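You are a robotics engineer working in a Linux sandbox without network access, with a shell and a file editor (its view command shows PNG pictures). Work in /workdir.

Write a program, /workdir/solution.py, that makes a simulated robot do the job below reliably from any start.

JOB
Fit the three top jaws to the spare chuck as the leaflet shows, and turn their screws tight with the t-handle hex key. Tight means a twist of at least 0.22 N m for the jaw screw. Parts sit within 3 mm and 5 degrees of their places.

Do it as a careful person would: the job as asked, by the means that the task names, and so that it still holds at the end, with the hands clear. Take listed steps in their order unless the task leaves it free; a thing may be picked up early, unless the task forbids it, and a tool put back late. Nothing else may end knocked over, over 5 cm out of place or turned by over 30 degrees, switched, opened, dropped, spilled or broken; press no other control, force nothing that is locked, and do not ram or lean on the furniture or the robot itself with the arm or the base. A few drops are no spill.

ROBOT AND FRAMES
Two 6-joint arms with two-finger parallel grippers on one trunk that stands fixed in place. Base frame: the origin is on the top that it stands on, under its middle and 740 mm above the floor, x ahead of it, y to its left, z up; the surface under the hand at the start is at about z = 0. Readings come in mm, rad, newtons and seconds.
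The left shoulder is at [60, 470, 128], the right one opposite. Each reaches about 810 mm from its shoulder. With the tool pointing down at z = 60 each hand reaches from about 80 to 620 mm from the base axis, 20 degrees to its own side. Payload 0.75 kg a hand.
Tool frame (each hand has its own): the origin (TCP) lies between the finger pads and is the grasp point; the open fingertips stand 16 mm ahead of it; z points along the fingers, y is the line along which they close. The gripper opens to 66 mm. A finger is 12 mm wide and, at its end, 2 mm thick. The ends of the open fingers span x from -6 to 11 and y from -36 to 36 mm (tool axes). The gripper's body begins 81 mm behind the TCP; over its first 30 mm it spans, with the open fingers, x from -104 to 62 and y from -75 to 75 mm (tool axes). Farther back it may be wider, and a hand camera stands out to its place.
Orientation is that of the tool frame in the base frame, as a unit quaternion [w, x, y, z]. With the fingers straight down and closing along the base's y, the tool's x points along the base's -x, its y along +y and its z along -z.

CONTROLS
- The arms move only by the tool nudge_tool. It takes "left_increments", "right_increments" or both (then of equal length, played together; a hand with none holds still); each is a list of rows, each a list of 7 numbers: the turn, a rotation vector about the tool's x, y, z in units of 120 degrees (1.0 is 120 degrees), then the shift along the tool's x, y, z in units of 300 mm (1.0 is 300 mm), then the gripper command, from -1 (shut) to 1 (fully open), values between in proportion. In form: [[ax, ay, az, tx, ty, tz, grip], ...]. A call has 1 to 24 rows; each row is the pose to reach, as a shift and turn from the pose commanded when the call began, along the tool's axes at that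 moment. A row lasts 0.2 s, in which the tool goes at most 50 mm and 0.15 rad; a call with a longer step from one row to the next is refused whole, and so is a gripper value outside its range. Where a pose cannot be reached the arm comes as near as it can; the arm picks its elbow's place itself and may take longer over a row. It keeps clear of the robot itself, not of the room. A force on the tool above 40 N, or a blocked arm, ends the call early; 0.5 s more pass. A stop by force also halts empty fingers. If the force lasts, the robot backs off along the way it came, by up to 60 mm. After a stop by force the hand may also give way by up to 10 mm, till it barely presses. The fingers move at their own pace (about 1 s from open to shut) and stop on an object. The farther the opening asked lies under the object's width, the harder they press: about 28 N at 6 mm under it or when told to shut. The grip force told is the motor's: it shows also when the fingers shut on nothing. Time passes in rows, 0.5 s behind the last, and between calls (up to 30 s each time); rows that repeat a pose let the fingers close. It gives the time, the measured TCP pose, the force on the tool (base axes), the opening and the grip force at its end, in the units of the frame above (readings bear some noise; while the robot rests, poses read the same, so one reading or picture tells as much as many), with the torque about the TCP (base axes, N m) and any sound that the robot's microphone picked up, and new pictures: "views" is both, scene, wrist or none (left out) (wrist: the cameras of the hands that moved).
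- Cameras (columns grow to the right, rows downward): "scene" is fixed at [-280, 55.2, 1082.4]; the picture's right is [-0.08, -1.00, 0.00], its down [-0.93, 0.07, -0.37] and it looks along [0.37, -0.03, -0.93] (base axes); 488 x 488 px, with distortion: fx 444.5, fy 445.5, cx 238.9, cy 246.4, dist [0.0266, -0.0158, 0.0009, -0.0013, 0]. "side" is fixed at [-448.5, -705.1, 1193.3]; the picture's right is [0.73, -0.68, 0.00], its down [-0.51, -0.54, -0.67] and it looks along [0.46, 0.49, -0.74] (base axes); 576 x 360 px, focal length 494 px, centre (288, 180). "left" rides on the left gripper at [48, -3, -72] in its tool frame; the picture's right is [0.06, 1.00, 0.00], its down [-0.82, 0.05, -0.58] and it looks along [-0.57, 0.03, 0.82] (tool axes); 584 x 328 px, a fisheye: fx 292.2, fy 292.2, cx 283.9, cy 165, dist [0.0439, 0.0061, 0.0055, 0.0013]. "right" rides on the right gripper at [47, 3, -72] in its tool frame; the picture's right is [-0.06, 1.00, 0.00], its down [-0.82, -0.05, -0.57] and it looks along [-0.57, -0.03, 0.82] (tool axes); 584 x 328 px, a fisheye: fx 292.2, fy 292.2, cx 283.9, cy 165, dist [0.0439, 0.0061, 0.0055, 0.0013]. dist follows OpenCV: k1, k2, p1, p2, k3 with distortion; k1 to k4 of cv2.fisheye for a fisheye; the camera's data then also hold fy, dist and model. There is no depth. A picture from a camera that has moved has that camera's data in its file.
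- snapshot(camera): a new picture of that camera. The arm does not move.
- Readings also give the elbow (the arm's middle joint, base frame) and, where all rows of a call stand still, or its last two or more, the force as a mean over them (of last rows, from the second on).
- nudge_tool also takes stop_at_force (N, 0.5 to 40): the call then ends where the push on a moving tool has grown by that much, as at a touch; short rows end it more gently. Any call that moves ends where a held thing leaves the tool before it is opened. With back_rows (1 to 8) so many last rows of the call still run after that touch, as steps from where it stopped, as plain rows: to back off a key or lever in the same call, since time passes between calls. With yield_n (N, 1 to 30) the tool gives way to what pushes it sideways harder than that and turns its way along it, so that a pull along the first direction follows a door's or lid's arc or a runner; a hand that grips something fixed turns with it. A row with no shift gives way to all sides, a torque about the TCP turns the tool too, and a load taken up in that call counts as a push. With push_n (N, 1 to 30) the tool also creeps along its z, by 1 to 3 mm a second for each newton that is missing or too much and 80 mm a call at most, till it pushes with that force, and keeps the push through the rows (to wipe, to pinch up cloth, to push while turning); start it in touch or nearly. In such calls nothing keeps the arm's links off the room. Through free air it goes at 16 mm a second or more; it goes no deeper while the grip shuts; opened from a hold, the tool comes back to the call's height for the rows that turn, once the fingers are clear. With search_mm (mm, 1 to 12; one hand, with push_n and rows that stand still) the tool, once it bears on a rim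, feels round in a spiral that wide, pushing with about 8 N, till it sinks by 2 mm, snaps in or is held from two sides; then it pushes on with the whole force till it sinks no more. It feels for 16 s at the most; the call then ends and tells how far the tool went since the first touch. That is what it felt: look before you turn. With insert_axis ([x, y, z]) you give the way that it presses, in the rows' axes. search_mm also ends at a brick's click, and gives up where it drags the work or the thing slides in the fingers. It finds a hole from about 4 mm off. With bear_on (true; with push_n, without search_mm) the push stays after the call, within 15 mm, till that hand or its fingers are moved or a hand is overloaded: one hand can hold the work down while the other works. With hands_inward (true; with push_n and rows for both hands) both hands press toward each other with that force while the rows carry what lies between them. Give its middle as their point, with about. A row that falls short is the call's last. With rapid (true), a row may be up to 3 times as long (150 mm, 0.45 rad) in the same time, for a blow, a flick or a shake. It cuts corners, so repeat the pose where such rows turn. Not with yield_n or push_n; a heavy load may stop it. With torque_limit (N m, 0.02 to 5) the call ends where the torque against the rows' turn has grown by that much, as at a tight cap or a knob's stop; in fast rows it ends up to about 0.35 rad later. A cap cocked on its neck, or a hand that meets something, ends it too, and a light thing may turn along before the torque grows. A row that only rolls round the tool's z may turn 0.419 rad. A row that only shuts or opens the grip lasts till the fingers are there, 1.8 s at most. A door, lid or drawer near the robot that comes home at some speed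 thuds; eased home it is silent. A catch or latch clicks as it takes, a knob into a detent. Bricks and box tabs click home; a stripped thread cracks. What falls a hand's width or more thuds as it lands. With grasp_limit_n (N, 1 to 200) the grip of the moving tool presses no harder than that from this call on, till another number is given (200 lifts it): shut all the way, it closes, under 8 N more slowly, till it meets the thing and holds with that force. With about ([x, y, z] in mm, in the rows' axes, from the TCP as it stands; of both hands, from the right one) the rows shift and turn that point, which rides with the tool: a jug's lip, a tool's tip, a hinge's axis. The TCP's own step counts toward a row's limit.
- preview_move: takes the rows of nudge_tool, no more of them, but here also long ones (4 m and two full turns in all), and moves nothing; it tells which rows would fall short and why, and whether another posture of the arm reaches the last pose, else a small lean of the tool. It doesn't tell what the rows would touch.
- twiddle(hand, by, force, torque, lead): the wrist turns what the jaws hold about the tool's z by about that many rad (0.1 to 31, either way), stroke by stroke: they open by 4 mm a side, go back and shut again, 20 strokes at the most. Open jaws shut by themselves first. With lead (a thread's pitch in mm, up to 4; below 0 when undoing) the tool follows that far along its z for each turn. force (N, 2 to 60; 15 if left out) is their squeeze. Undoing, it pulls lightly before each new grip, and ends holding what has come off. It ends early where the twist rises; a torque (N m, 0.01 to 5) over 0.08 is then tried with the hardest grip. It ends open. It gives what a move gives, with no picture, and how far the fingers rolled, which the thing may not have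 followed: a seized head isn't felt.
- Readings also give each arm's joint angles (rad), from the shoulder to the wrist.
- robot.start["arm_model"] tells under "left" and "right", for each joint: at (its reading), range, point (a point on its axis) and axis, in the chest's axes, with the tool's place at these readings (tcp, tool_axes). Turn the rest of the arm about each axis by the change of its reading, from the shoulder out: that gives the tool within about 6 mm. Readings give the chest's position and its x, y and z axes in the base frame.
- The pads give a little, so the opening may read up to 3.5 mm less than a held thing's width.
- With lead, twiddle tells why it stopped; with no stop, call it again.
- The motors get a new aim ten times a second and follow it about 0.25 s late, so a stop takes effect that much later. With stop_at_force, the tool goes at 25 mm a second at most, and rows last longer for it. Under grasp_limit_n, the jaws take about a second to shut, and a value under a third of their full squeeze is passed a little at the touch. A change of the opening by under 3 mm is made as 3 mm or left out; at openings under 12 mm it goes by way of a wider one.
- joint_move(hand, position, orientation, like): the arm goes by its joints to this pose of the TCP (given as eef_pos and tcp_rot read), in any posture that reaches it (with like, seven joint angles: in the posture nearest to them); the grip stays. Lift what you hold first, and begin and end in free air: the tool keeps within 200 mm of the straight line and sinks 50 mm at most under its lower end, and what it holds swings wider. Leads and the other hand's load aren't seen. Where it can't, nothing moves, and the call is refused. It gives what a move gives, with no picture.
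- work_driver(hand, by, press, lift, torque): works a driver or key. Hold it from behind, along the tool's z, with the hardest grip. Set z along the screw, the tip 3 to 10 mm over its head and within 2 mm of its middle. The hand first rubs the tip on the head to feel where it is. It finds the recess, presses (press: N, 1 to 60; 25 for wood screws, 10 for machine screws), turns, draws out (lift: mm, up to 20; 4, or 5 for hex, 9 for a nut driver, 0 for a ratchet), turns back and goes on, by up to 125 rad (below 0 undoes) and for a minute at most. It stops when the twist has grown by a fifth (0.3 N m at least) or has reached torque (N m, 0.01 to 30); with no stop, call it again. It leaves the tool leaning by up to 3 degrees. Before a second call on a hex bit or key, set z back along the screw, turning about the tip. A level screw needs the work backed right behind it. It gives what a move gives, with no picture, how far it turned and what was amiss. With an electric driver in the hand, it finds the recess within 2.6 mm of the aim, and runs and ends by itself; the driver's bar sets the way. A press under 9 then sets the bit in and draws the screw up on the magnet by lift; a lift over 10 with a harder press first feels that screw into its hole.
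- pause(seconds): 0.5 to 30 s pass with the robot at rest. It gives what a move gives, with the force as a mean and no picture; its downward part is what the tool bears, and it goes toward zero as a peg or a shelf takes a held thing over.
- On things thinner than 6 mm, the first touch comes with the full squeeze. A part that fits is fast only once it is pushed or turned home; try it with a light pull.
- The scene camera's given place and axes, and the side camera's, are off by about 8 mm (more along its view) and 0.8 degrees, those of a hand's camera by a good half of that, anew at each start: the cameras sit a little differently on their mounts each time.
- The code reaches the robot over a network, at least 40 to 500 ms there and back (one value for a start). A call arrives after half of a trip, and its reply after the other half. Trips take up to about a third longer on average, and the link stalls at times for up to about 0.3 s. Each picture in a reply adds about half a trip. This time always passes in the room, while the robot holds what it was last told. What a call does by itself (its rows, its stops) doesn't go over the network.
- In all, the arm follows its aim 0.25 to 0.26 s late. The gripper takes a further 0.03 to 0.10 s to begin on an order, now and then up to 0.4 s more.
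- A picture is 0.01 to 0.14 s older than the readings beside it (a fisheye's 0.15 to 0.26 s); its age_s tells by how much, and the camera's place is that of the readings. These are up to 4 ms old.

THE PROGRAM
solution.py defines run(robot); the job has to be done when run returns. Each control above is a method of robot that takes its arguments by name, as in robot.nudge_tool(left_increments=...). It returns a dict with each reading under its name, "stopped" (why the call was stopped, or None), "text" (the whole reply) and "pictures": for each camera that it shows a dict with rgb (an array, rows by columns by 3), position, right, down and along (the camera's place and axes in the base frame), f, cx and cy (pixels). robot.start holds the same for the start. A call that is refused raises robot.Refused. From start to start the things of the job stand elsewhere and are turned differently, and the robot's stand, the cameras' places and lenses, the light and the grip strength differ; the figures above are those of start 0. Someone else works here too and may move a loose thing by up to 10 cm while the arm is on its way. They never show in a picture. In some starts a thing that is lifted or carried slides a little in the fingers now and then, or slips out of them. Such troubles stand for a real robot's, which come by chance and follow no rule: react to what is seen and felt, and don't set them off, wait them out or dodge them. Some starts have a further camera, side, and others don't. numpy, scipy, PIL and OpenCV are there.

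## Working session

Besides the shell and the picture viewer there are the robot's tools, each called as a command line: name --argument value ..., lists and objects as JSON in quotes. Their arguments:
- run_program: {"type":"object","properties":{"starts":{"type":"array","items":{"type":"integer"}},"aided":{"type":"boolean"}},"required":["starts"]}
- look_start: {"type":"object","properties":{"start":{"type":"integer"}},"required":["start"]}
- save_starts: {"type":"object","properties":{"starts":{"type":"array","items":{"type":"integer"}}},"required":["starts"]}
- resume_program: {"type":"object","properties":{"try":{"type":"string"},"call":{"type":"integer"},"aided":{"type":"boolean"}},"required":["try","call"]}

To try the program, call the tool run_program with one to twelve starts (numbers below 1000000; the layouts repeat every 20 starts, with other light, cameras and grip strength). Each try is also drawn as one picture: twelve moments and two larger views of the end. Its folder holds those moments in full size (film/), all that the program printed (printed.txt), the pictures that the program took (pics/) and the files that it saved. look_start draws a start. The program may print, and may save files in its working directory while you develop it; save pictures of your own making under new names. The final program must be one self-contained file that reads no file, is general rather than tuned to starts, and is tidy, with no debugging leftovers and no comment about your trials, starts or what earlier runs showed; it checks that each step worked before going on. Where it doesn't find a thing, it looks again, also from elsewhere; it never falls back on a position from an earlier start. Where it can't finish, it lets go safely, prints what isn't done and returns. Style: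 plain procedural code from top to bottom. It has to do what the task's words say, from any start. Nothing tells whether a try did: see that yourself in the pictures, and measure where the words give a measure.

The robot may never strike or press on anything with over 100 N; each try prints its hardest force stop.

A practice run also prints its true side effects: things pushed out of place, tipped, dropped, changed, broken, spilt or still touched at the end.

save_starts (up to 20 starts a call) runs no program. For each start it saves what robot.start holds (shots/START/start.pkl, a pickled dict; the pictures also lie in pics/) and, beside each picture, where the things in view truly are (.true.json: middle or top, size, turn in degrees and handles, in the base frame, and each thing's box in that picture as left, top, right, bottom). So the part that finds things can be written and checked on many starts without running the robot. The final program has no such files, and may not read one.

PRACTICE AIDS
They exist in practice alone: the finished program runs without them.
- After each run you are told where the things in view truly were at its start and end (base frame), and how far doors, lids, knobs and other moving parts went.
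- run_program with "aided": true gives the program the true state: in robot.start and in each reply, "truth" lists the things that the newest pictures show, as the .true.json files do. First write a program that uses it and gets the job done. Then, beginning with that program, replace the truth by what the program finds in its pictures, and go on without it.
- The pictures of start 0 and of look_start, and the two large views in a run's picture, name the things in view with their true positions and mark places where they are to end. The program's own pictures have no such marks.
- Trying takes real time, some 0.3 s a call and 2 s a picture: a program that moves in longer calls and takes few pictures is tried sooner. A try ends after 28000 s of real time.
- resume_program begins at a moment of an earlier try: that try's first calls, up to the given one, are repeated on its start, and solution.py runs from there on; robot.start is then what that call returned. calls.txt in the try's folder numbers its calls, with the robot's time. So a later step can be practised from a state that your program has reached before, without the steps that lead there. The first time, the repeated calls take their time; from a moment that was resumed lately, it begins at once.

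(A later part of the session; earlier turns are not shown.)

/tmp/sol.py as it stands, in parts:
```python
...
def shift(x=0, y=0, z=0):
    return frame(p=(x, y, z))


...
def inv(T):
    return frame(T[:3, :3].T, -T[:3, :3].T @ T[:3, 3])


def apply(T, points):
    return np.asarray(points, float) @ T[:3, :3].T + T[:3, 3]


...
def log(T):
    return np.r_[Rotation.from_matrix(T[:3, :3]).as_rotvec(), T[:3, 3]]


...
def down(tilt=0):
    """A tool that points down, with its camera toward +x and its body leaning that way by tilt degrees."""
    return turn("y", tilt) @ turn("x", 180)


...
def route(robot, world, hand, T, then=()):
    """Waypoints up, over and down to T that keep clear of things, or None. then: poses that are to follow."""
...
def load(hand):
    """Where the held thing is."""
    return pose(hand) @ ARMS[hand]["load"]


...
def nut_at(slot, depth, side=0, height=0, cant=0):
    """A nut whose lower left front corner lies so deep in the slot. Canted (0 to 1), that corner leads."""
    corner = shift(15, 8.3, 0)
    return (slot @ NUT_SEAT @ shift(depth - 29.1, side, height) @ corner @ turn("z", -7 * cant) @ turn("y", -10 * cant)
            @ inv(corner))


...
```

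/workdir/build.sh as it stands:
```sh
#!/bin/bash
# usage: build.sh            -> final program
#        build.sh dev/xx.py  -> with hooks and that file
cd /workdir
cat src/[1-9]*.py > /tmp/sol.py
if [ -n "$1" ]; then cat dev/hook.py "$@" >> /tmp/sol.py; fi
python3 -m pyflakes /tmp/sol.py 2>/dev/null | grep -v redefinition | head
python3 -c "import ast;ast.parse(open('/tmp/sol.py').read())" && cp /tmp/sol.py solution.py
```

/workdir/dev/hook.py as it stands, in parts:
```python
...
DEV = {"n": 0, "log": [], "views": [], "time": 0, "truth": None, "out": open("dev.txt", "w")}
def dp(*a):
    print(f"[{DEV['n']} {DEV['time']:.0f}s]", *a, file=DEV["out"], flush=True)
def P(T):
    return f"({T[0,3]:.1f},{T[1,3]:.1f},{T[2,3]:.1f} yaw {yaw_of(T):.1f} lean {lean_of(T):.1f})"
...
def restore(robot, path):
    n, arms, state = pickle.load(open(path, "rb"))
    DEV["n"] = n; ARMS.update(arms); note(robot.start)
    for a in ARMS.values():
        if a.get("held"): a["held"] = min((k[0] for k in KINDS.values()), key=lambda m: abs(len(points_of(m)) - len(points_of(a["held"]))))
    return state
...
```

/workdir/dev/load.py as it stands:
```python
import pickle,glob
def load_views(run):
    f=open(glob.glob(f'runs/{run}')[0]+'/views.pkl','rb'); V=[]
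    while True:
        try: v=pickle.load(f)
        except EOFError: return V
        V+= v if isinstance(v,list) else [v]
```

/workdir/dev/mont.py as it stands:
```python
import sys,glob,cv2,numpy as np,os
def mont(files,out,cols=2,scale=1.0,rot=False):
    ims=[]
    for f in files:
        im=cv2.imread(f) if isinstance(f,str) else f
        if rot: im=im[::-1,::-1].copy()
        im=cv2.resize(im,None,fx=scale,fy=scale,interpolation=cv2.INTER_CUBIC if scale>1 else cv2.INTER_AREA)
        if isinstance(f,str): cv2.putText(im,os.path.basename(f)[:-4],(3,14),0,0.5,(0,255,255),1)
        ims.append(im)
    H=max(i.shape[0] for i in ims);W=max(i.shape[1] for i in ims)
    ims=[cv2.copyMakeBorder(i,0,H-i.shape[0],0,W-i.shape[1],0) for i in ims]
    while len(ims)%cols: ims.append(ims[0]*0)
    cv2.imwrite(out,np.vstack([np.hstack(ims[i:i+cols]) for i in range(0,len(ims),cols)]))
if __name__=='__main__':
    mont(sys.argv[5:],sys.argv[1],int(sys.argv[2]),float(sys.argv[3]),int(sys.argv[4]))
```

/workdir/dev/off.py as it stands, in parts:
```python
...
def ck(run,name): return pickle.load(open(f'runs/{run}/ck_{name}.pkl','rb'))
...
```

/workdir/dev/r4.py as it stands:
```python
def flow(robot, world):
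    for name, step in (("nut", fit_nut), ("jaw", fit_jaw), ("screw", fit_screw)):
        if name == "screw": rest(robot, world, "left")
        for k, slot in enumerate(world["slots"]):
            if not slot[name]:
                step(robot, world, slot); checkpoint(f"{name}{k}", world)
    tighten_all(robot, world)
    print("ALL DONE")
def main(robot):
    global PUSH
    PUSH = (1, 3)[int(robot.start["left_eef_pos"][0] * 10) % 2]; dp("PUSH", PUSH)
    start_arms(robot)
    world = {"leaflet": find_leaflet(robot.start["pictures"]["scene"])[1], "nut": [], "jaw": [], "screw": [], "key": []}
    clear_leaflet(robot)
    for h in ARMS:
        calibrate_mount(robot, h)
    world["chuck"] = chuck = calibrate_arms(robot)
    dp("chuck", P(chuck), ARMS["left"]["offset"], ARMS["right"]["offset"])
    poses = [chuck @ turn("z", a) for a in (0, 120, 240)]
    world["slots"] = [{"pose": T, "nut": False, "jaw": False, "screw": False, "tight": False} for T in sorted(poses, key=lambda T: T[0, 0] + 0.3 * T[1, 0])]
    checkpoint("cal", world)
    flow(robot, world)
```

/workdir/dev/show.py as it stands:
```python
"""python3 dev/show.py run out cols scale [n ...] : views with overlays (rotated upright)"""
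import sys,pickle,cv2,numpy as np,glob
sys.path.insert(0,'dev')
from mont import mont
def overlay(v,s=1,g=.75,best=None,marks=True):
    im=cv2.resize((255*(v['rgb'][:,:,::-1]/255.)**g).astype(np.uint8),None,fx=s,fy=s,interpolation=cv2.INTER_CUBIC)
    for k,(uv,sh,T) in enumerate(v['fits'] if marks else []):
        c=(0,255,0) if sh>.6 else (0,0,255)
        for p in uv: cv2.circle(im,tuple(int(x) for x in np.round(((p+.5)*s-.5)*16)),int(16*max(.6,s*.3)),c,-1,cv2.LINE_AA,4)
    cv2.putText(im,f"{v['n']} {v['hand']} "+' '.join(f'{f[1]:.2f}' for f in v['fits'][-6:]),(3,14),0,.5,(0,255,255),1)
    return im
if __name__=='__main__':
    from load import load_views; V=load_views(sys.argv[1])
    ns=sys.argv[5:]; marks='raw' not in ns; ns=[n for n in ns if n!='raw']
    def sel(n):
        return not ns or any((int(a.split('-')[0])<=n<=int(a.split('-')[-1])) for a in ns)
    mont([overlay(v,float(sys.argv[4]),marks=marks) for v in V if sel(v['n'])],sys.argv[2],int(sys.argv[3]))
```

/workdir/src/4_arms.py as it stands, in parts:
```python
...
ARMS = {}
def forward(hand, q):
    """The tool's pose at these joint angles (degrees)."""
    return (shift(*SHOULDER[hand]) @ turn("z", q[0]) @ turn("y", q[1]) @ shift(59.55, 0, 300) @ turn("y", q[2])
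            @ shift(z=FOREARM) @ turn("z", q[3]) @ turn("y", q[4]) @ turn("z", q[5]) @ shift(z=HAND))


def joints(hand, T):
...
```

```bash
cd /workdir && tail -25 runs/025_start4/dev.txt | cut -c1-200;  tail -25 runs/025_start6/dev.txt | cut -c1-200
```

```text
[0 0s] PUSH 1
[55 97s] chuck (154.6,2.5,78.3 yaw -59.8 lean 0.0) [-1.6  0.   0.1  3.8  0.7  0.8] [ 0.5  0.  -0.1  0.3  0.2 -0.7]
[55 97s] checkpoint cal
[63 97s] nut_grips [33, 38]
[87 136s] choose_grip ('(123.9,252.2,-1.2 yaw 161.7 lean 0.0)', 33, 0)
[102 160s] pick [('(123.9,252.7,-0.1 yaw 161.5 lean 0.0)', 11.3, '(-4.7,-0.0,24.9 yaw -0.0 lean 147.9)')]
[110 174s] corner [-6.  -3.1 20.7] (-5.2,-0.0,24.6 yaw -0.2 lean 148.8) (154.6,2.5,78.3 yaw -179.8 lean 0.0)
[114 178s] Traceback (most recent call last):
  File "solution.py", line 1522, in run
    main(Spy(robot))
    ~~~~^^^^^^^^^^^^
  File "solution.py", line 1559, in main
    flow(robot, world)
    ~~~~^^^^^^^^^^^^^^
  File "solution.py", line 1543, in flow
    step(robot, world, slot); checkpoint(f"{name}{k}", world)
    ~~~~^^^^^^^^^^^^^^^^^^^^
  File "solution.py", line 1155, in fit_nut
    raise Failed("nut")
<run_path>.Failed: nut

[0 0s] PUSH 3
[48 73s] chuck (159.6,0.9,78.3 yaw -60.0 lean 0.0) [-1.2  0.5  0.   3.5 -0.7 -2.9] [ 2.1  0.8 -0.7 -3.7 -1.5 -0.1]
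[48 73s] checkpoint cal
[56 73s] nut_grips [27, 33, 38]
[92 119s] choose_grip ('(3.7,123.1,-0.6 yaw 33.3 lean 0.0)', 27, 0)
[109 139s] pick [('(4.3,123.7,0.3 yaw 33.1 lean 0.0)', 11.6, '(-7.1,0.1,25.0 yaw -0.0 lean 153.7)')]
[116 148s] Traceback (most recent call last):
  File "solution.py", line 1522, in run
    main(Spy(robot))
    ~~~~^^^^^^^^^^^^
  File "solution.py", line 1559, in main
    flow(robot, world)
    ~~~~^^^^^^^^^^^^^^
  File "solution.py", line 1543, in flow
    step(robot, world, slot); checkpoint(f"{name}{k}", world)
    ~~~~^^^^^^^^^^^^^^^^^^^^
  File "solution.py", line 1155, in fit_nut
    raise Failed("nut")
<run_path>.Failed: nut
```

```bash
cd /workdir && cat > dev/r7.py <<'EOF'
def main(robot):
    world = restore(robot, "/workdir/runs/025_start5/ck_cal.pkl")
    slot = world["slots"][0]["pose"]
    for dx in (0, -10):
      for dy in (0, -50, 50):
        S = shift(dx, dy) @ slot
        out = []
        for tilt in (20, 27, 33, 38, 43, 48):
            grip = shift(-4, 0, 10.7) @ down(tilt) @ shift(-8.3, 0, -13.8)
            lo = None
            for depth in (-7, -13, -19, -25):
                poses = [nut_at(S, *place) @ grip for place in ((depth, 0, 20, 1), (depth, 0, -1, 1), (16, 0, 0, 0))]
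                if route(robot, world, "left", poses[0], poses[1:]): lo = depth
                else:
                    if lo is None and tilt == 33: dp(DEV["log"][-1][3]["text"][:300])
                    break
            out.append((tilt, lo))
        print(P(S), out)
EOF
./build.sh dev/r4.py dev/r7.py
```

```text
(no output)
```

resume_program --try "025_start5" --call 48

```text
start 5: the program ran to its end; ended at 153 s after 119 calls; force stops 0; side effects: none; picture: runs/026_start5/film.png
truly, at the start (base frame, mm): t-nut middle [85.0, 201.0, 9.0], turned 8.0 degrees; top jaw middle [178.0, 188.0, 20.0], turned 0.0 degrees; t-nut middle [61.0, 160.0, 9.0], turned -19.0 degrees; top jaw middle [159.0, 254.0, 20.0], turned -6.0 degrees; t-nut middle [-2.0, 218.0, 9.0], turned -21.0 degrees; top jaw middle [135.0, 339.0, 20.0], turned -22.0 degrees; jaw screw middle [50.0, -195.0, 21.0], turned -90.0 degrees; jaw screw middle [50.0, -240.0, 21.0], turned -90.0 degrees; jaw screw middle [50.0, -285.0, 21.0], turned -90.0 degrees; leaflet middle [380.0, 65.0, 133.0], turned -81.0 degrees; t-handle hex key middle [180.0, -250.0, 57.0], turned -90.0 degrees
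truly, at the end (base frame, mm): t-nut middle [85.0, 201.0, 9.0], turned 8.0 degrees; top jaw middle [178.0, 188.0, 20.0], turned 0.0 degrees; t-nut middle [61.0, 160.0, 9.0], turned -19.0 degrees; top jaw middle [159.0, 254.0, 20.0], turned -6.0 degrees; t-nut middle [-2.0, 218.0, 9.0], turned -21.0 degrees; top jaw middle [135.0, 339.0, 20.0], turned -22.0 degrees; jaw screw middle [50.0, -195.0, 21.0], turned -90.0 degrees; jaw screw middle [50.0, -240.0, 21.0], turned -90.0 degrees; jaw screw middle [50.0, -285.0, 21.0], turned -90.0 degrees; t-handle hex key middle [180.0, -250.0, 57.0], turned -90.0 degrees; leaflet middle [380.0, 65.0, 133.0], turned -81.0 degrees
(167.2,0.5,78.3 yaw -179.5 lean 0.0) [(20, None), (27, None), (33, None), (38, -19), (43, -19), (48, -19)]
(167.2,-49.5,78.3 yaw -179.5 lean 0.0) [(20, None), (27, -7), (33, -19), (38, -19), (43, -19), (48, -19)]
(167.2,50.5,78.3 yaw -179.5 lean 0.0) [(20, None), (27, -7), (33, -7), (38, -7), (43, -13), (48, -13)]
(157.2,0.5,78.3 yaw -179.5 lean 0.0) [(20, None), (27, None), (33, None), (38, -7), (43, -13), (48, -13)]
(157.2,-49.5,78.3 yaw -179.5 lean 0.0) [(20, None), (27, None), (33, -7), (38, -7), (43, -7), (48, -7)]
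(157.2,50.5,78.3 yaw -179.5 lean 0.0) [(20, None), (27, None), (33, None), (38, None), (43, None), (48, None)]
calls 167 time 0 cpu 2
```

```bash
cd /workdir && cat runs/026_start5/dev.txt | cut -c1-400 | head -30; python3 - <<'EOF'
import pickle
L=pickle.load(open('runs/026_start5/log.pkl','rb'))
seen=set()
for n,name,k,r in L:
    t=r['text']
    if 'every row' not in t:
        print(n,len(k['left_increments']),t[:330].replace('\n',' | '))
EOF
```

```text
[54 0s] left hand would fall short: row 18 (row 18: the arm would meet the robot's body; short by 5.0 mm and 0.0 rad; another posture of the arm reaches the last pose)
[125 0s] left hand would fall short: row 17, 18 (row 17: the arm would meet the robot's body; short by 16.0 mm and 0.0 rad; another posture of the arm reaches the last pose)
[161 0s] left hand would fall short: row 17, 18 (row 17: the arm would meet the robot's body; short by 7.0 mm and 0.0 rad; another posture of the arm reaches the last pose)
49 9 left hand would fall short: row 6, 7, 8, 9 (row 6: the arm would meet the robot's body; short by 11.0 mm and 0.052 rad; another posture of the arm reaches the last pose)
50 19 left hand would fall short: row 16, 17, 18, 19 (row 16: the arm would meet the robot's body; short by 11.0 mm and 0.0 rad; another posture of the arm reaches the last pose)
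51 9 left hand would fall short: row 7, 8 (row 7: the arm would meet the robot's body; short by 31.0 mm and 0.0 rad; another posture of the arm reaches the last pose)
52 19 left hand would fall short: row 17, 18 (row 17: the arm would meet the robot's body; short by 33.0 mm and 0.0 rad; another posture of the arm reaches the last pose)
53 9 left hand would fall short: row 8 (row 8: the arm would meet the robot's body; short by 10.0 mm and 0.0 rad; another posture of the arm reaches the last pose)
54 19 left hand would fall short: row 18 (row 18: the arm would meet the robot's body; short by 5.0 mm and 0.0 rad; another posture of the arm reaches the last pose)
57 9 left hand would fall short: row 8 (row 8: the arm would meet the robot's body; short by 5.0 mm and 0.0 rad; another posture of the arm reaches the last pose)
59 9 left hand would fall short: row 7, 8 (row 7: the arm would meet the robot's body; short by 7.0 mm and 0.0 rad; another posture of the arm reaches the last pose)
60 19 left hand would fall short: row 18 (row 18: the arm would meet the robot's body; short by 19.0 mm and 0.0 rad; another posture of the arm reaches the last pose)
64 9 left hand would fall short: row 7, 8 (row 7: the arm would meet the robot's body; short by 7.0 mm and 0.0 rad; another posture of the arm reaches the last pose)
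65 19 left hand would fall short: row 18 (row 18: the arm would meet the robot's body; short by 6.0 mm and 0.0 rad; another posture of the arm reaches the last pose)
68 9 left hand would fall short: row 7 (row 7: the arm would meet the robot's body; short by 4.0 mm and 0.0 rad; another posture of the arm reaches the last pose)
70 9 left hand would fall short: row 7, 8 (row 7: the arm would meet the robot's body; short by 9.0 mm and 0.0 rad; another posture of the arm reaches the last pose)
71 19 left hand would fall short: row 18 (row 18: the arm would meet the robot's body; short by 14.0 mm and 0.0 rad; another posture of the arm reaches the last pose)
72 9 left hand would fall short: row 7, 8 (row 7: the arm would meet the robot's body; short by 61.0 mm and 0.0 rad; another posture of the arm reaches the last pose)
73 19 left hand would fall short: row 17, 18 (row 17: the arm would meet the robot's body; short by 48.0 mm and 0.0 rad; another posture of the arm reaches the last pose)
74 9 left hand would fall short: row 8 (row 8: the arm would meet the robot's body; short by 5.0 mm and 0.0 rad; another posture of the arm reaches the last pose)
76 9 left hand would fall short: row 8 (row 8: the arm would meet the robot's body; short by 23.0 mm and 0.0 rad; another posture of the arm reaches the last pose)
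77 19 left hand would fall short: row 18 (row 18: the arm would meet the robot's body; short by 11.0 mm and 0.0 rad; another posture of the arm reaches the last pose)
81 9 left hand would fall short: row 7, 8 (row 7: the arm would meet the robot's body; short by 7.0 mm and 0.0 rad; another posture of the arm reaches the last pose)
82 19 left hand would fall short: row 17, 18 (row 17: the arm would meet the robot's body; short by 9.0 mm and 0.0 rad; another posture of the arm reaches the last pose)
85 9 left hand would fall short: row 8 (row 8: the arm would meet the robot's body; short by 16.0 mm and 0.0 rad; another posture of the arm reaches the last pose)
87 9 left hand would fall short: row 7, 8 (row 7: the arm would meet the robot's body; short by 9.0 mm and 0.0 rad; another posture of the arm reaches the last pose)
88 19 left hand would fall short: row 17, 18 (row 17: the arm would meet the robot's body; short by 9.0 mm and 0.0 rad; another posture of the arm reaches the last pose)
91 9 left hand would fall short: row 8 (row 8: the arm would meet the robot's body; short by 20.0 mm and 0.0 rad; another posture of the arm reaches the last pose)
93 9 left hand would fall short: row 7, 8 (row 7: the arm would meet the robot's body; short by 9.0 mm and 0.0 rad; another posture of the arm reaches the last pose)
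94 19 left hand would fall short: row 17, 18 (row 17: the arm would meet the robot's body; short by 9.0 mm and 0.0 rad; another posture of the arm reaches the last pose)
97 9 left hand would fall short: row 7, 8 (row 7: the arm would meet the robot's body; short by 7.0 mm and 0.0 rad; another posture of the arm reaches the last pose)
99 9 left hand would fall short: row 7, 8, 9 (row 7: the arm would meet the robot's body; short by 10.0 mm and 0.0 rad; another posture of the arm reaches the last pose)
100 19 left hand would fall short: row 17, 18 (row 17: the arm would meet the robot's body; short by 10.0 mm and 0.0 rad; another posture of the arm reaches the last pose)
101 9 left hand would fall short: row 8 (row 8: the arm would meet the robot's body; short by 8.0 mm and 0.0 rad; another posture of the arm reaches the last pose)
102 19 left hand would fall short: row 18 (row 18: the arm would meet the robot's body; short by 13.0 mm and 0.0 rad; another posture of the arm reaches the last pose)
104 9 left hand would fall short: row 8 (row 8: the arm would meet the robot's body; short by 16.0 mm and 0.0 rad; another posture of the arm reaches the last pose)
105 19 left hand would fall short: row 17, 18 (row 17: the arm would meet the robot's body; short by 6.0 mm and 0.0 rad; another posture of the arm reaches the last pose)
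107 9 left hand would fall short: row 8 (row 8: the arm would meet the robot's body; short by 16.0 mm and 0.0 rad; another posture of the arm reaches the last pose)
108 19 left hand would fall short: row 17, 18 (row 17: the arm would meet the robot's body; short by 6.0 mm and 0.0 rad; another posture of the arm reaches the last pose)
110 9 left hand would fall short: row 8 (row 8: the arm would meet the robot's body; short by 10.0 mm and 0.0 rad; another posture of the arm reaches the last pose)
111 19 left hand would fall short: row 18 (row 18: the arm would meet the robot's body; short by 16.0 mm and 0.0 rad; another posture of the arm reaches the last pose)
114 9 left hand would fall short: row 7, 8 (row 7: the arm would meet the robot's body; short by 7.0 mm and 0.0 rad; another posture of the arm reaches the last pose)
115 19 left hand would fall short: row 17, 18 (row 17: the arm would meet the robot's body; short by 15.0 mm and 0.0 rad; another posture of the arm reaches the last pose)
118 9 left hand would fall short: row 7, 8 (row 7: the arm would meet the robot's body; short by 14.0 mm and 0.0 rad; another posture of the arm reaches the last pose)
119 19 left hand would fall short: row 17, 18 (row 17: the arm would meet the robot's body; short by 15.0 mm and 0.0 rad; another posture of the arm reaches the last pose)
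120 9 left hand would fall short: row 6, 7, 8, 9 (row 6: the arm would meet the robot's body; short by 23.0 mm and 0.122 rad; another posture of the arm reaches the last pose)
121 19 left hand would fall short: row 16, 17, 18, 19 (row 16: the arm would meet the robot's body; short by 21.0 mm and 0.0 rad; another posture of the arm reaches the last pose)
122 9 left hand would fall short: row 7, 8, 9 (row 7: the arm would meet the robot's body; short by 62.0 mm and 0.0 rad; another posture of the arm reaches the last pose)
123 19 left hand would fall short: row 17, 18 (row 17: the arm would meet the robot's body; short by 62.0 mm and 0.0 rad; another posture of the arm reaches the last pose)
124 9 left hand would fall short: row 7, 8 (row 7: the arm would meet the robot's body; short by 17.0 mm and 0.0 rad; another posture of the arm reaches the last pose)
125 19 left hand would fall short: row 17, 18 (row 17: the arm would meet the robot's body; short by 16.0 mm and 0.0 rad; another posture of the arm reaches the last pose)
127 9 left hand would fall short: row 7, 8 (row 7: the arm would meet the robot's body; short by 6.0 mm and 0.0 rad; another posture of the arm reaches the last pose)
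128 19 left hand would fall short: row 18 (row 18: the arm would meet the robot's body; short by 13.0 mm and 0.0 rad; another posture of the arm reaches the last pose)
130 9 left hand would fall short: row 7, 8 (row 7: the arm would meet the robot's body; short by 7.0 mm and 0.0 rad; another posture of the arm reaches the last pose)
132 9 left hand would fall short: row 7, 8, 9 (row 7: the arm would meet the robot's body; short by 9.0 mm and 0.0 rad; another posture of the arm reaches the last pose)
133 19 left hand would fall short: row 17, 18 (row 17: the arm would meet the robot's body; short by 6.0 mm and 0.0 rad; another posture of the arm reaches the last pose)
135 9 left hand would fall short: row 7, 8 (row 7: the arm would meet the robot's body; short by 7.0 mm and 0.0 rad; another posture of the arm reaches the last pose)
137 9 left hand would fall short: row 7, 8, 9 (row 7: the arm would meet the robot's body; short by 10.0 mm and 0.0 rad; another posture of the arm reaches the last pose)
138 19 left hand would fall short: row 17, 18 (row 17: the arm would meet the robot's body; short by 6.0 mm and 0.0 rad; another posture of the arm reaches the last pose)
139 9 left hand would fall short: row 6, 7, 8 (row 6: the arm would meet the robot's body; short by 12.0 mm and 0.052 rad; another posture of the arm reaches the last pose)
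140 19 left hand would fall short: row 16, 17, 18, 19 (row 16: the arm would meet the robot's body; short by 15.0 mm and 0.0 rad; another posture of the arm reaches the last pose)
141 9 left hand would fall short: row 7, 8 (row 7: the arm would meet the robot's body; short by 15.0 mm and 0.0 rad; another posture of the arm reaches the last pose)
142 19 left hand would fall short: row 18 (row 18: the arm would meet the robot's body; short by 17.0 mm and 0.0 rad; another posture of the arm reaches the last pose)
144 9 left hand would fall short: row 7, 8 (row 7: the arm would meet the robot's body; short by 7.0 mm and 0.0 rad; another posture of the arm reaches the last pose)
145 19 left hand would fall short: row 17, 18 (row 17: the arm would meet the robot's body; short by 7.0 mm and 0.0 rad; another posture of the arm reaches the last pose)
147 9 left hand would fall short: row 7, 8 (row 7: the arm would meet the robot's body; short by 7.0 mm and 0.0 rad; another posture of the arm reaches the last pose)
148 19 left hand would fall short: row 17, 18 (row 17: the arm would meet the robot's body; short by 7.0 mm and 0.0 rad; another posture of the arm reaches the last pose)
150 9 left hand would fall short: row 7, 8 (row 7: the arm would meet the robot's body; short by 7.0 mm and 0.0 rad; another posture of the arm reaches the last pose)
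151 19 left hand would fall short: row 17, 18 (row 17: the arm would meet the robot's body; short by 9.0 mm and 0.0 rad; another posture of the arm reaches the last pose)
152 9 left hand would fall short: row 7, 8 (row 7: the arm would meet the robot's body; short by 4.0 mm and 0.0 rad; another posture of the arm reaches the last pose)
154 9 left hand would fall short: row 7, 8, 9 (row 7: the arm would meet the robot's body; short by 10.0 mm and 0.0 rad; another posture of the arm reaches the last pose)
155 19 left hand would fall short: row 17, 18 (row 17: the arm would meet the robot's body; short by 9.0 mm and 0.0 rad; another posture of the arm reaches the last pose)
156 9 left hand would fall short: row 7, 8 (row 7: the arm would meet the robot's body; short by 6.0 mm and 0.0 rad; another posture of the arm reaches the last pose)
157 19 left hand would fall short: row 17, 18, 19 (row 17: the arm would meet the robot's body; short by 9.0 mm and 0.0 rad; another posture of the arm reaches the last pose)
158 9 left hand would fall short: row 7, 8 (row 7: the arm would meet the robot's body; short by 5.0 mm and 0.0 rad; another posture of the arm reaches the last pose)
159 19 left hand would fall short: row 17, 18 (row 17: the arm would meet the robot's body; short by 9.0 mm and 0.0 rad; another posture of the arm reaches the last pose)
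160 9 left hand would fall short: row 7, 8 (row 7: the arm would meet the robot's body; short by 6.0 mm and 0.0 rad; another posture of the arm reaches the last pose)
161 19 left hand would fall short: row 17, 18 (row 17: the arm would meet the robot's body; short by 7.0 mm and 0.0 rad; another posture of the arm reaches the last pose)
162 9 left hand would fall short: row 7, 8 (row 7: the arm would meet the robot's body; short by 6.0 mm and 0.0 rad; another posture of the arm reaches the last pose)
163 19 left hand would fall short: row 17, 18 (row 17: the arm would meet the robot's body; short by 7.0 mm and 0.0 rad; another posture of the arm reaches the last pose)
164 9 left hand would fall short: row 7, 8 (row 7: the arm would meet the robot's body; short by 6.0 mm and 0.0 rad; another posture of the arm reaches the last pose)
165 19 left hand would fall short: row 17, 18 (row 17: the arm would meet the robot's body; short by 7.0 mm and 0.0 rad; another posture of the arm reaches the last pose)
166 9 left hand would fall short: row 7, 8 (row 7: the arm would meet the robot's body; short by 6.0 mm and 0.0 rad; another posture of the arm reaches the last pose)
167 19 left hand would fall short: row 17, 18 (row 17: the arm would meet the robot's body; short by 9.0 mm and 0.0 rad; another posture of the arm reaches the last pose)
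```

```bash
cd /workdir && cat > /tmp/a.py <<'EOF'
exec(open('dev/off.py').read())
import os
for run in sorted(glob.glob('runs/025_*')):
    r=os.path.basename(run)
    n,arms,world=ck(r,'cal'); ARMS.update(arms)
    S=world['slots'][0]['pose']
    out=[]
    for hand in ARMS:
        grip = shift(-4, 0, 10.7) @ down(40) @ shift(-8.3, 0, -13.8)
        T=nut_at(S,-7,0,-1,1)@grip
        Rd=forward(hand,joints(hand,T)-ARMS[hand]['offset'])
        out.append((apply(T,(-1.5,0,13.8)),apply(Rd,(-1.5,0,13.8)),np.degrees(log(inv(T)@Rd)[:3])))
    print(r,P(S),*[x for o in out for x in o])
EOF
python3 /tmp/a.py; grep -h "  home" runs/025_*/dev.txt | awk '{print $4,$5,$6,$7}' | tr '\n' ' '; grep -h "pushed\|see_nut" runs/025_start[35]/dev.txt | head -20
```

```text
025_start0 (159.1,0.1,78.3 yaw 179.5 lean 0.0) [39.36  4.65 74.04] [43.42  9.72 74.05] [ 1.04 -1.17 -1.1 ] [39.36  4.65 74.04] [39.95  5.54 77.03] [-0.03 -1.52  2.79]
025_start1 (159.3,-0.4,78.3 yaw 178.8 lean 0.0) [39.68  5.63 74.04] [43.92  8.82 78.33] [ 0.8  -0.23 -0.29] [39.68  5.63 74.04] [36.39 10.57 66.86] [ 0.95  3.36 -0.98]
025_start11 (153.4,-50.8,78.3 yaw -180.0 lean 0.0) [ 33.69 -47.22  74.04] [ 34.55 -55.17  75.48] [-2.28  0.39  0.61] [ 33.69 -47.22  74.04] [ 36.02 -40.27  79.71] [ 2.05 -1.26  2.03]
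025_start14 (156.8,48.6,78.3 yaw 179.3 lean 0.0) [37.07 53.69 74.04] [42.22 56.72 74.14] [ 0.47 -0.11 -0.19] [37.07 53.69 74.04] [35.13 65.71 84.93] [ 4.08 -1.97  0.32]
025_start2 (161.7,101.1,78.3 yaw 179.4 lean 0.0) [ 41.96 105.95  74.04] [ 42.73 106.86  78.02] [-0.12 -1.26  0.47] [ 41.96 105.95  74.04] [ 37.1  107.1   69.14] [ 0.1   2.8  -1.13]
025_start3 (157.7,0.1,78.3 yaw -179.6 lean 0.0) [37.92  2.86 74.04] [38.13  1.26 67.39] [0.57 1.72 0.27] [37.92  2.86 74.04] [43.41 -1.73 74.37] [-1.32 -0.56  1.17]
025_start4 (154.6,2.5,78.3 yaw -179.8 lean 0.0) [34.82  5.72 74.04] [36.98 -2.5  81.04] [-3.05 -3.13 -2.65] [34.82  5.72 74.04] [39.58  5.9  73.27] [0.3  0.3  1.02]
025_start5 (167.2,0.5,78.3 yaw -179.5 lean 0.0) [47.4   3.02 74.04] [41.12  4.21 66.7 ] [1.77 2.85 2.71] [47.4   3.02 74.04] [48.55 -6.54 77.56] [-2.44 -1.37 -0.24]
025_start6 (159.6,0.9,78.3 yaw -180.0 lean 0.0) [39.89  4.47 74.04] [38.69  1.65 85.17] [-2.   -3.25  1.68] [39.89  4.47 74.04] [44.73  2.19 84.73] [ 0.66 -3.78  2.85]
025_start7 (159.3,0.3,78.3 yaw 179.7 lean 0.0) [39.59  4.63 74.04] [40.6   5.1  76.64] [-0.35 -1.15 -0.11] [39.59  4.63 74.04] [40.62  3.93 76.49] [-0.31 -0.8   2.03]
[15.7 0.3 0.2]  [16.5 0.4 0.3]  [14.1 0.7 -0.2]  [16.2 0.1 1.1]  [12.8 0. 0.4]  [12.3 0.9 -0.3]  [16. -0.4 -0. ] [15.1 -0.7 0.3]  [13.4 -0.1 1.4]  [16.5 -0.4 0.8]  [13.4 0.4 0.3]  [13.3 -0.1 0.2]  [15.7 0.1 -0.9]  [12.4 0.5 0. ] [112 167s] pushed [31.8 -0.6  2.6]
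[115 170s] see_nut 0.7 [29.5  0.2  0.3] [62.  56.  34.8]
[198 269s] pushed [29.6 -0.3  0.6]
[201 271s] see_nut 0.66 [29.9  0.   1.3] [63.4 56.2 34.4]
[277 354s] pushed [31.8 -0.5  2.1]
[280 357s] see_nut 0.59 [29.3  0.1 -0.1] [63.7 56.1 34.2]
[119 225s] pushed [31.6  0.4  1.6]
[122 228s] see_nut 0.68 [29.   0.2 -0.1] [73.5 63.5 38.8]
[170 312s] pushed [29.8 -1.  -0.3]
[173 315s] see_nut 0.56 [29.2 -0.2  0.1] [107.3  92.9  56.6]
[228 413s] pushed [30.4  0.7  0.9]
[231 416s] see_nut 0.59 [29.5  0.1  0.3] [105.6  91.8  54. ]
```

```bash
cd /workdir && python3 dev/show.py 025_start2 v/a.png 2 1.5 145-160 && python3 dev/show.py 025_start14 v/b.png 2 1.5 100-125
```

```text
(no output)
```

View /workdir/v/a.png

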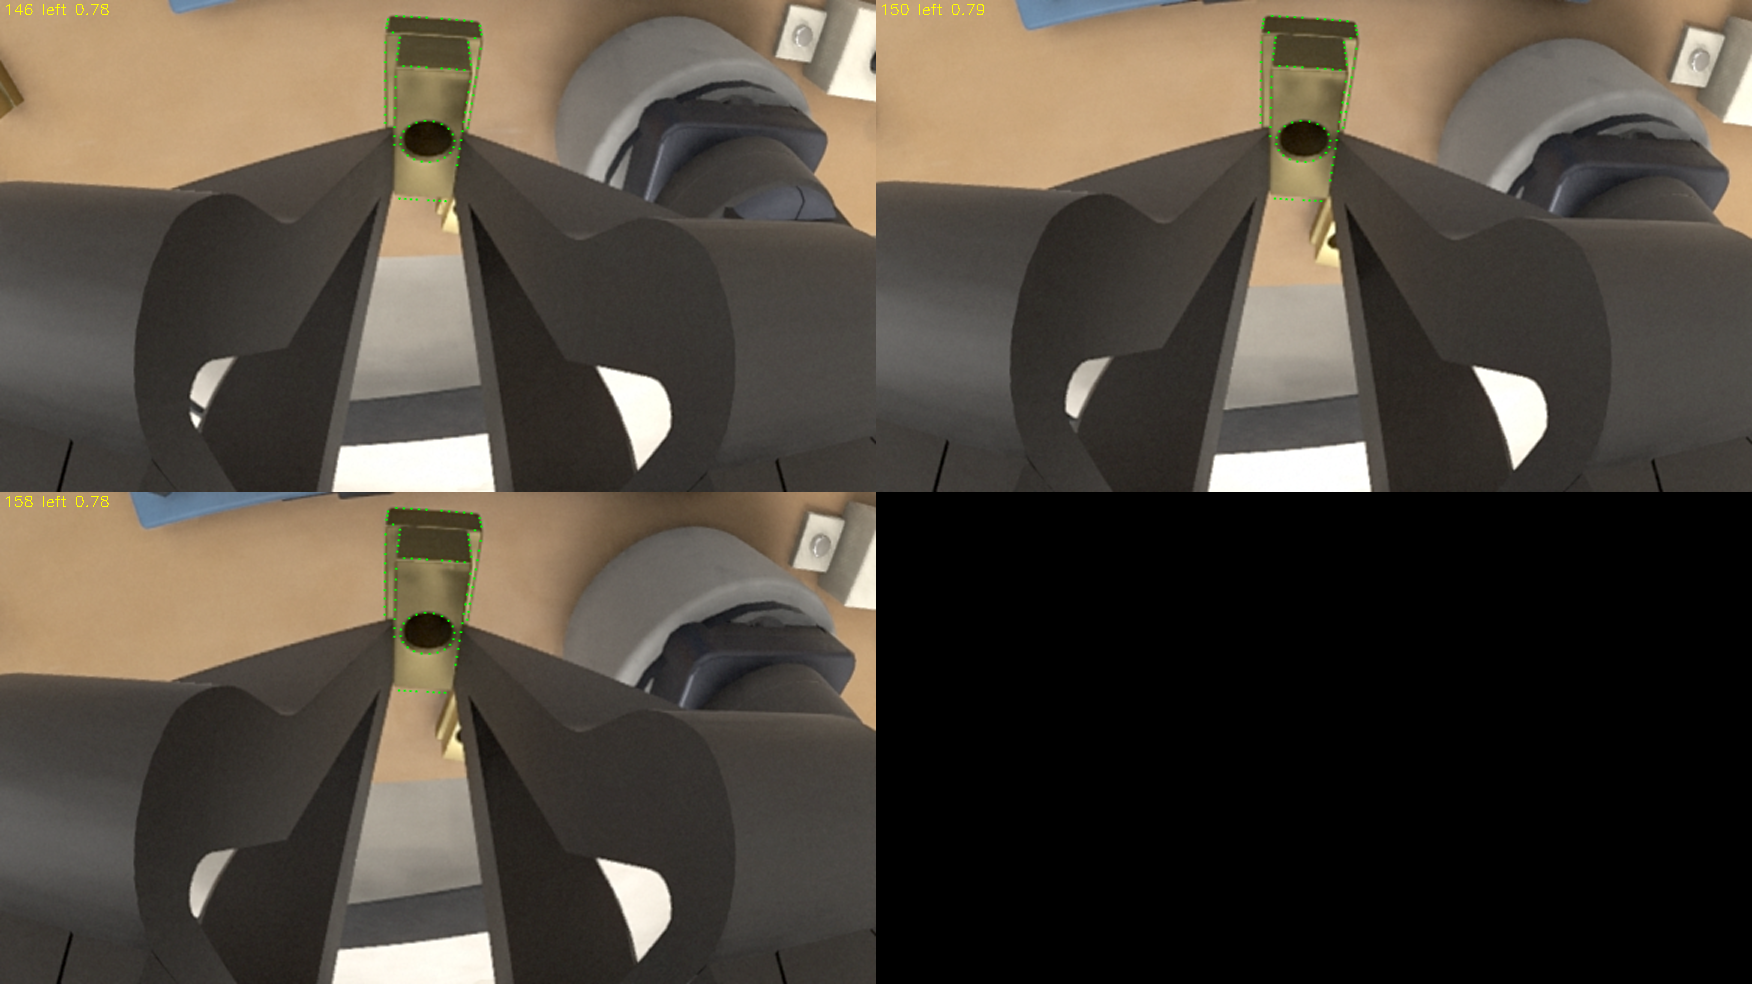

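```bash
cd /workdir && grep -h " corner" runs/025_start[0135]/dev.txt runs/025_start11/dev.txt | cut -c1-150 | head -50
```

```text
[101 155s] corner [-6.7 -3.7 21. ] (-4.0,0.0,25.9 yaw -0.2 lean 146.5) (159.0,1.1,78.5 yaw 179.6 lean 0.0)
[105 158s] corner [-7.2 -3.   6.2] (-4.3,0.1,25.8 yaw -0.0 lean 147.4) (159.2,1.3,78.7 yaw 179.7 lean 0.1)
[113 168s] corner [-4.8 -2.8  2.1] (-4.3,0.4,25.9 yaw 0.6 lean 147.2) (158.7,1.1,78.8 yaw 179.7 lean 0.3)
[122 182s] corner [-5.4 -0.8 -0.3] (-4.4,0.1,25.7 yaw 1.1 lean 147.2) (158.8,1.1,78.9 yaw 179.7 lean 0.3)
[131 197s] corner [-6.4 -0.7 -0.7] (-4.1,0.1,26.0 yaw 1.6 lean 147.1) (158.8,1.0,79.0 yaw 179.7 lean 0.4)
[140 211s] corner [-6.1 -1.2  0.4] (-4.2,0.0,25.9 yaw 1.9 lean 146.8) (158.7,1.0,79.1 yaw 179.6 lean 0.4)
[149 225s] corner [-5.2 -0.5 -0. ] (-4.3,-0.1,25.8 yaw 2.0 lean 146.9) (158.9,1.0,79.1 yaw 179.8 lean 0.6)
[158 239s] corner [-5.3 -0.5 -0.6] (-4.1,-0.1,25.9 yaw 2.0 lean 146.7) (158.7,0.7,79.2 yaw 179.6 lean 0.6)
[94 143s] corner [-7.3 -2.8 21. ] (-5.1,0.0,26.7 yaw -0.2 lean 148.0) (159.3,-0.4,78.3 yaw 178.8 lean 0.0)
[98 146s] corner [-6.  -1.3  4.2] (-5.2,0.0,26.7 yaw -0.2 lean 148.0) (158.9,-2.5,79.1 yaw 178.8 lean 0.1)
[164 250s] corner [-6.4 -2.8 18.4] (-8.3,-0.1,25.6 yaw -0.0 lean 159.9) (159.3,-0.4,78.3 yaw -61.2 lean 0.0)
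[168 254s] corner [-5.8 -3.1  2.4] (-8.2,-0.1,25.6 yaw -0.0 lean 159.9) (159.6,-0.9,78.7 yaw -61.2 lean 0.2)
[219 330s] corner [-7.7 -2.4 20.4] (-7.9,0.0,25.0 yaw -0.3 lean 161.3) (159.3,-0.4,78.3 yaw 58.8 lean 0.0)
[223 333s] corner [-7.4 -0.1  3.8] (-7.8,0.0,25.1 yaw -0.4 lean 161.3) (157.2,-0.6,78.5 yaw 58.7 lean 0.0)
[231 344s] corner [-5.3  0.2 -1.2] (-5.1,0.3,25.6 yaw 0.3 lean 152.6) (157.7,-1.2,78.6 yaw 59.2 lean 0.1)
[98 141s] corner [-5.5 -2.9 22.9] (-3.5,-0.3,25.1 yaw 0.2 lean 140.7) (157.7,0.1,78.3 yaw -179.6 lean 0.0)
[102 143s] corner [-8.5 -2.1  3.4] (-1.5,-0.1,26.0 yaw 0.2 lean 141.2) (158.1,0.2,78.2 yaw -179.4 lean 0.1)
[179 240s] corner [-8.  -2.6 20.6] (-7.1,0.1,24.9 yaw -0.2 lean 154.1) (157.7,0.1,78.3 yaw -59.6 lean 0.0)
[183 242s] corner [-5.3 -2.   4.6] (-7.4,0.1,24.6 yaw -0.1 lean 154.6) (158.2,-0.5,79.0 yaw -59.8 lean 0.3)
[262 328s] corner [-2.3 -5.6 19.8] (-1.6,-0.1,26.9 yaw 0.4 lean 141.2) (158.4,-0.5,78.5 yaw 60.7 lean 0.0)
[266 330s] corner [-4.9 -3.6  3. ] (-1.2,0.0,27.2 yaw 0.6 lean 142.0) (158.4,0.1,78.7 yaw 60.6 lean 0.2)
[105 193s] corner [-8.6 -1.5 18.3] (-1.7,-0.1,26.4 yaw 0.8 lean 141.3) (167.7,-1.0,78.7 yaw -179.3 lean 0.0)
[109 197s] corner [-7.3 -0.7  3.2] (-1.4,-0.1,26.6 yaw 0.7 lean 141.5) (167.7,-0.9,78.8 yaw -179.4 lean 0.1)
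[153 276s] corner [-6.1 -3.4 22.4] (-7.2,-0.1,25.8 yaw 0.3 lean 160.5) (167.2,0.5,78.3 yaw -59.5 lean 0.0)
[157 281s] corner [-6.1 -1.1  1.9] (-6.6,-0.2,26.6 yaw 0.5 lean 160.1) (168.7,0.2,79.5 yaw -59.6 lean 0.1)
[204 364s] corner [-9.3 -2.2 19.5] (-7.1,0.0,24.6 yaw 0.3 lean 160.9) (167.2,0.5,78.3 yaw 60.5 lean 0.0)
[208 369s] corner [-7.8  0.2  3. ] (-7.1,0.0,24.5 yaw 0.4 lean 161.1) (166.3,0.9,79.6 yaw 60.9 lean 0.1)
[217 383s] corner [-5.1 -0.6  0.9] (-4.7,0.1,24.0 yaw 1.0 lean 150.9) (165.7,0.9,79.4 yaw 60.5 lean 0.1)
[119 170s] corner [-7.  -3.3 21.6] (-6.1,-0.1,25.3 yaw 0.1 lean 154.1) (153.0,-51.0,78.4 yaw -179.9 lean 0.0)
[123 172s] corner [-5.5 -3.6  4.8] (-6.3,-0.1,25.1 yaw 0.2 lean 154.4) (152.9,-51.0,78.9 yaw 179.9 lean 0.2)
[133 183s] corner [-0.3  5.9 -3.2] (-7.0,-0.1,24.9 yaw -0.1 lean 152.4) (153.2,-51.1,79.4 yaw 179.8 lean 0.3)
[146 199s] corner [-8.7 -2.3  4.9] (-6.9,0.1,24.7 yaw 0.9 lean 154.2) (153.1,-50.9,79.4 yaw 179.9 lean 0.4)
[193 268s] corner [-8.  -2.3 22.5] (-4.2,-0.0,24.7 yaw -0.1 lean 145.6) (152.9,-50.1,78.2 yaw -60.1 lean 0.0)
[197 271s] corner [-6.1 -2.7  0.3] (-4.1,0.0,24.7 yaw -0.4 lean 145.6) (152.8,-50.3,78.6 yaw -60.0 lean 0.2)
[245 337s] corner [-6.7 -2.7 22.4] (-3.5,-0.1,25.5 yaw -0.1 lean 141.9) (153.4,-50.8,78.3 yaw 60.0 lean 0.0)
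[249 339s] corner [-7.6 -1.6  6.1] (-3.4,-0.1,25.6 yaw -0.2 lean 142.1) (152.1,-51.2,78.6 yaw 60.0 lean 0.2)
```

View /workdir/v/b.png

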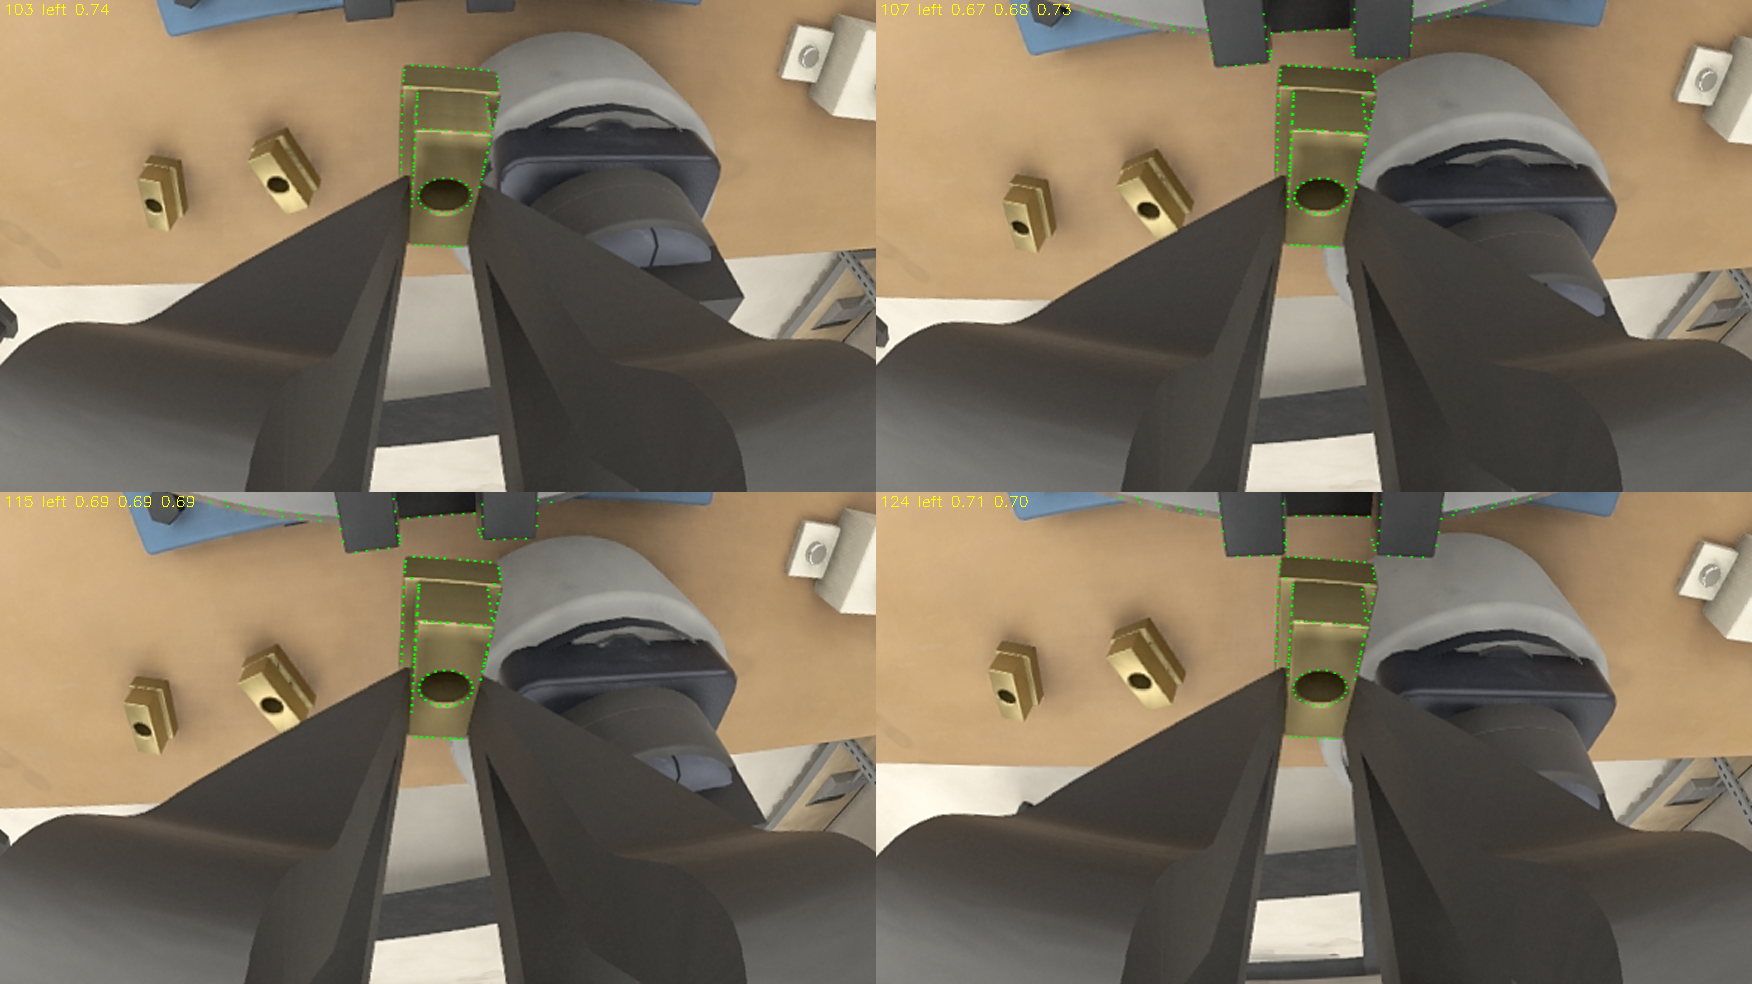

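```bash
cd /workdir && python3 - <<'EOF'
import pickle,glob,re,collections
C=collections.Counter()
for f in sorted(glob.glob('runs/*/log.pkl')):
    try: L=pickle.load(open(f,'rb'))
    except Exception as e: continue
    for row in L:
        if len(row)!=4: continue
        n,name,k,r=row
        if name in('preview_move','snapshot'): continue
        for l in r['text'].split('\n'):
            if not l.startswith(('time','left_','right_','chest','left joints','right joints')):
                C[name+': '+re.sub(r'-?\d+\.?\d*','#',l)[:260]]+=1
for k,v in C.most_common(40): print(v,k)
EOF
```

```text
255 nudge_tool: stops so far: #, the hardest at # N
77 pause: stops so far: #, the hardest at # N
36 nudge_tool: left hand out of reach, approached as far as the arm can: row # (row #: the arm would meet the robot's body; short by # mm and # rad)
10 nudge_tool: the left tool went since the first touch: [#, #, #]
8 nudge_tool: stopped in row # (right hand): the torque grew by the amount asked; the commanded pose is now the measured one
7 nudge_tool: stopped in row # (left hand): it sank and bears again, or is held from two sides; the commanded pose is now the measured one
7 nudge_tool: stopped in row # (left hand): the torque grew by the amount asked; the commanded pose is now the measured one
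1 nudge_tool: left hand out of reach, approached as far as the arm can: row # (row #: the arm can't take that pose from this posture; short by # mm and # rad)
1 nudge_tool: stopped in row # (left hand): the force on the tool passed its limit at # N (the readings are from after the stop); the commanded pose is now the measured one
1 work_driver: turned: #
1 work_driver: stopped: the bit has slid off the head
1 nudge_tool: stops so far: #
1 nudge_tool: stopped in row # (right hand): the arm was blocked; the commanded pose is now the measured one
1 nudge_tool: stopped in row # (left hand): the held thing left the tool; the commanded pose is now the measured one
```

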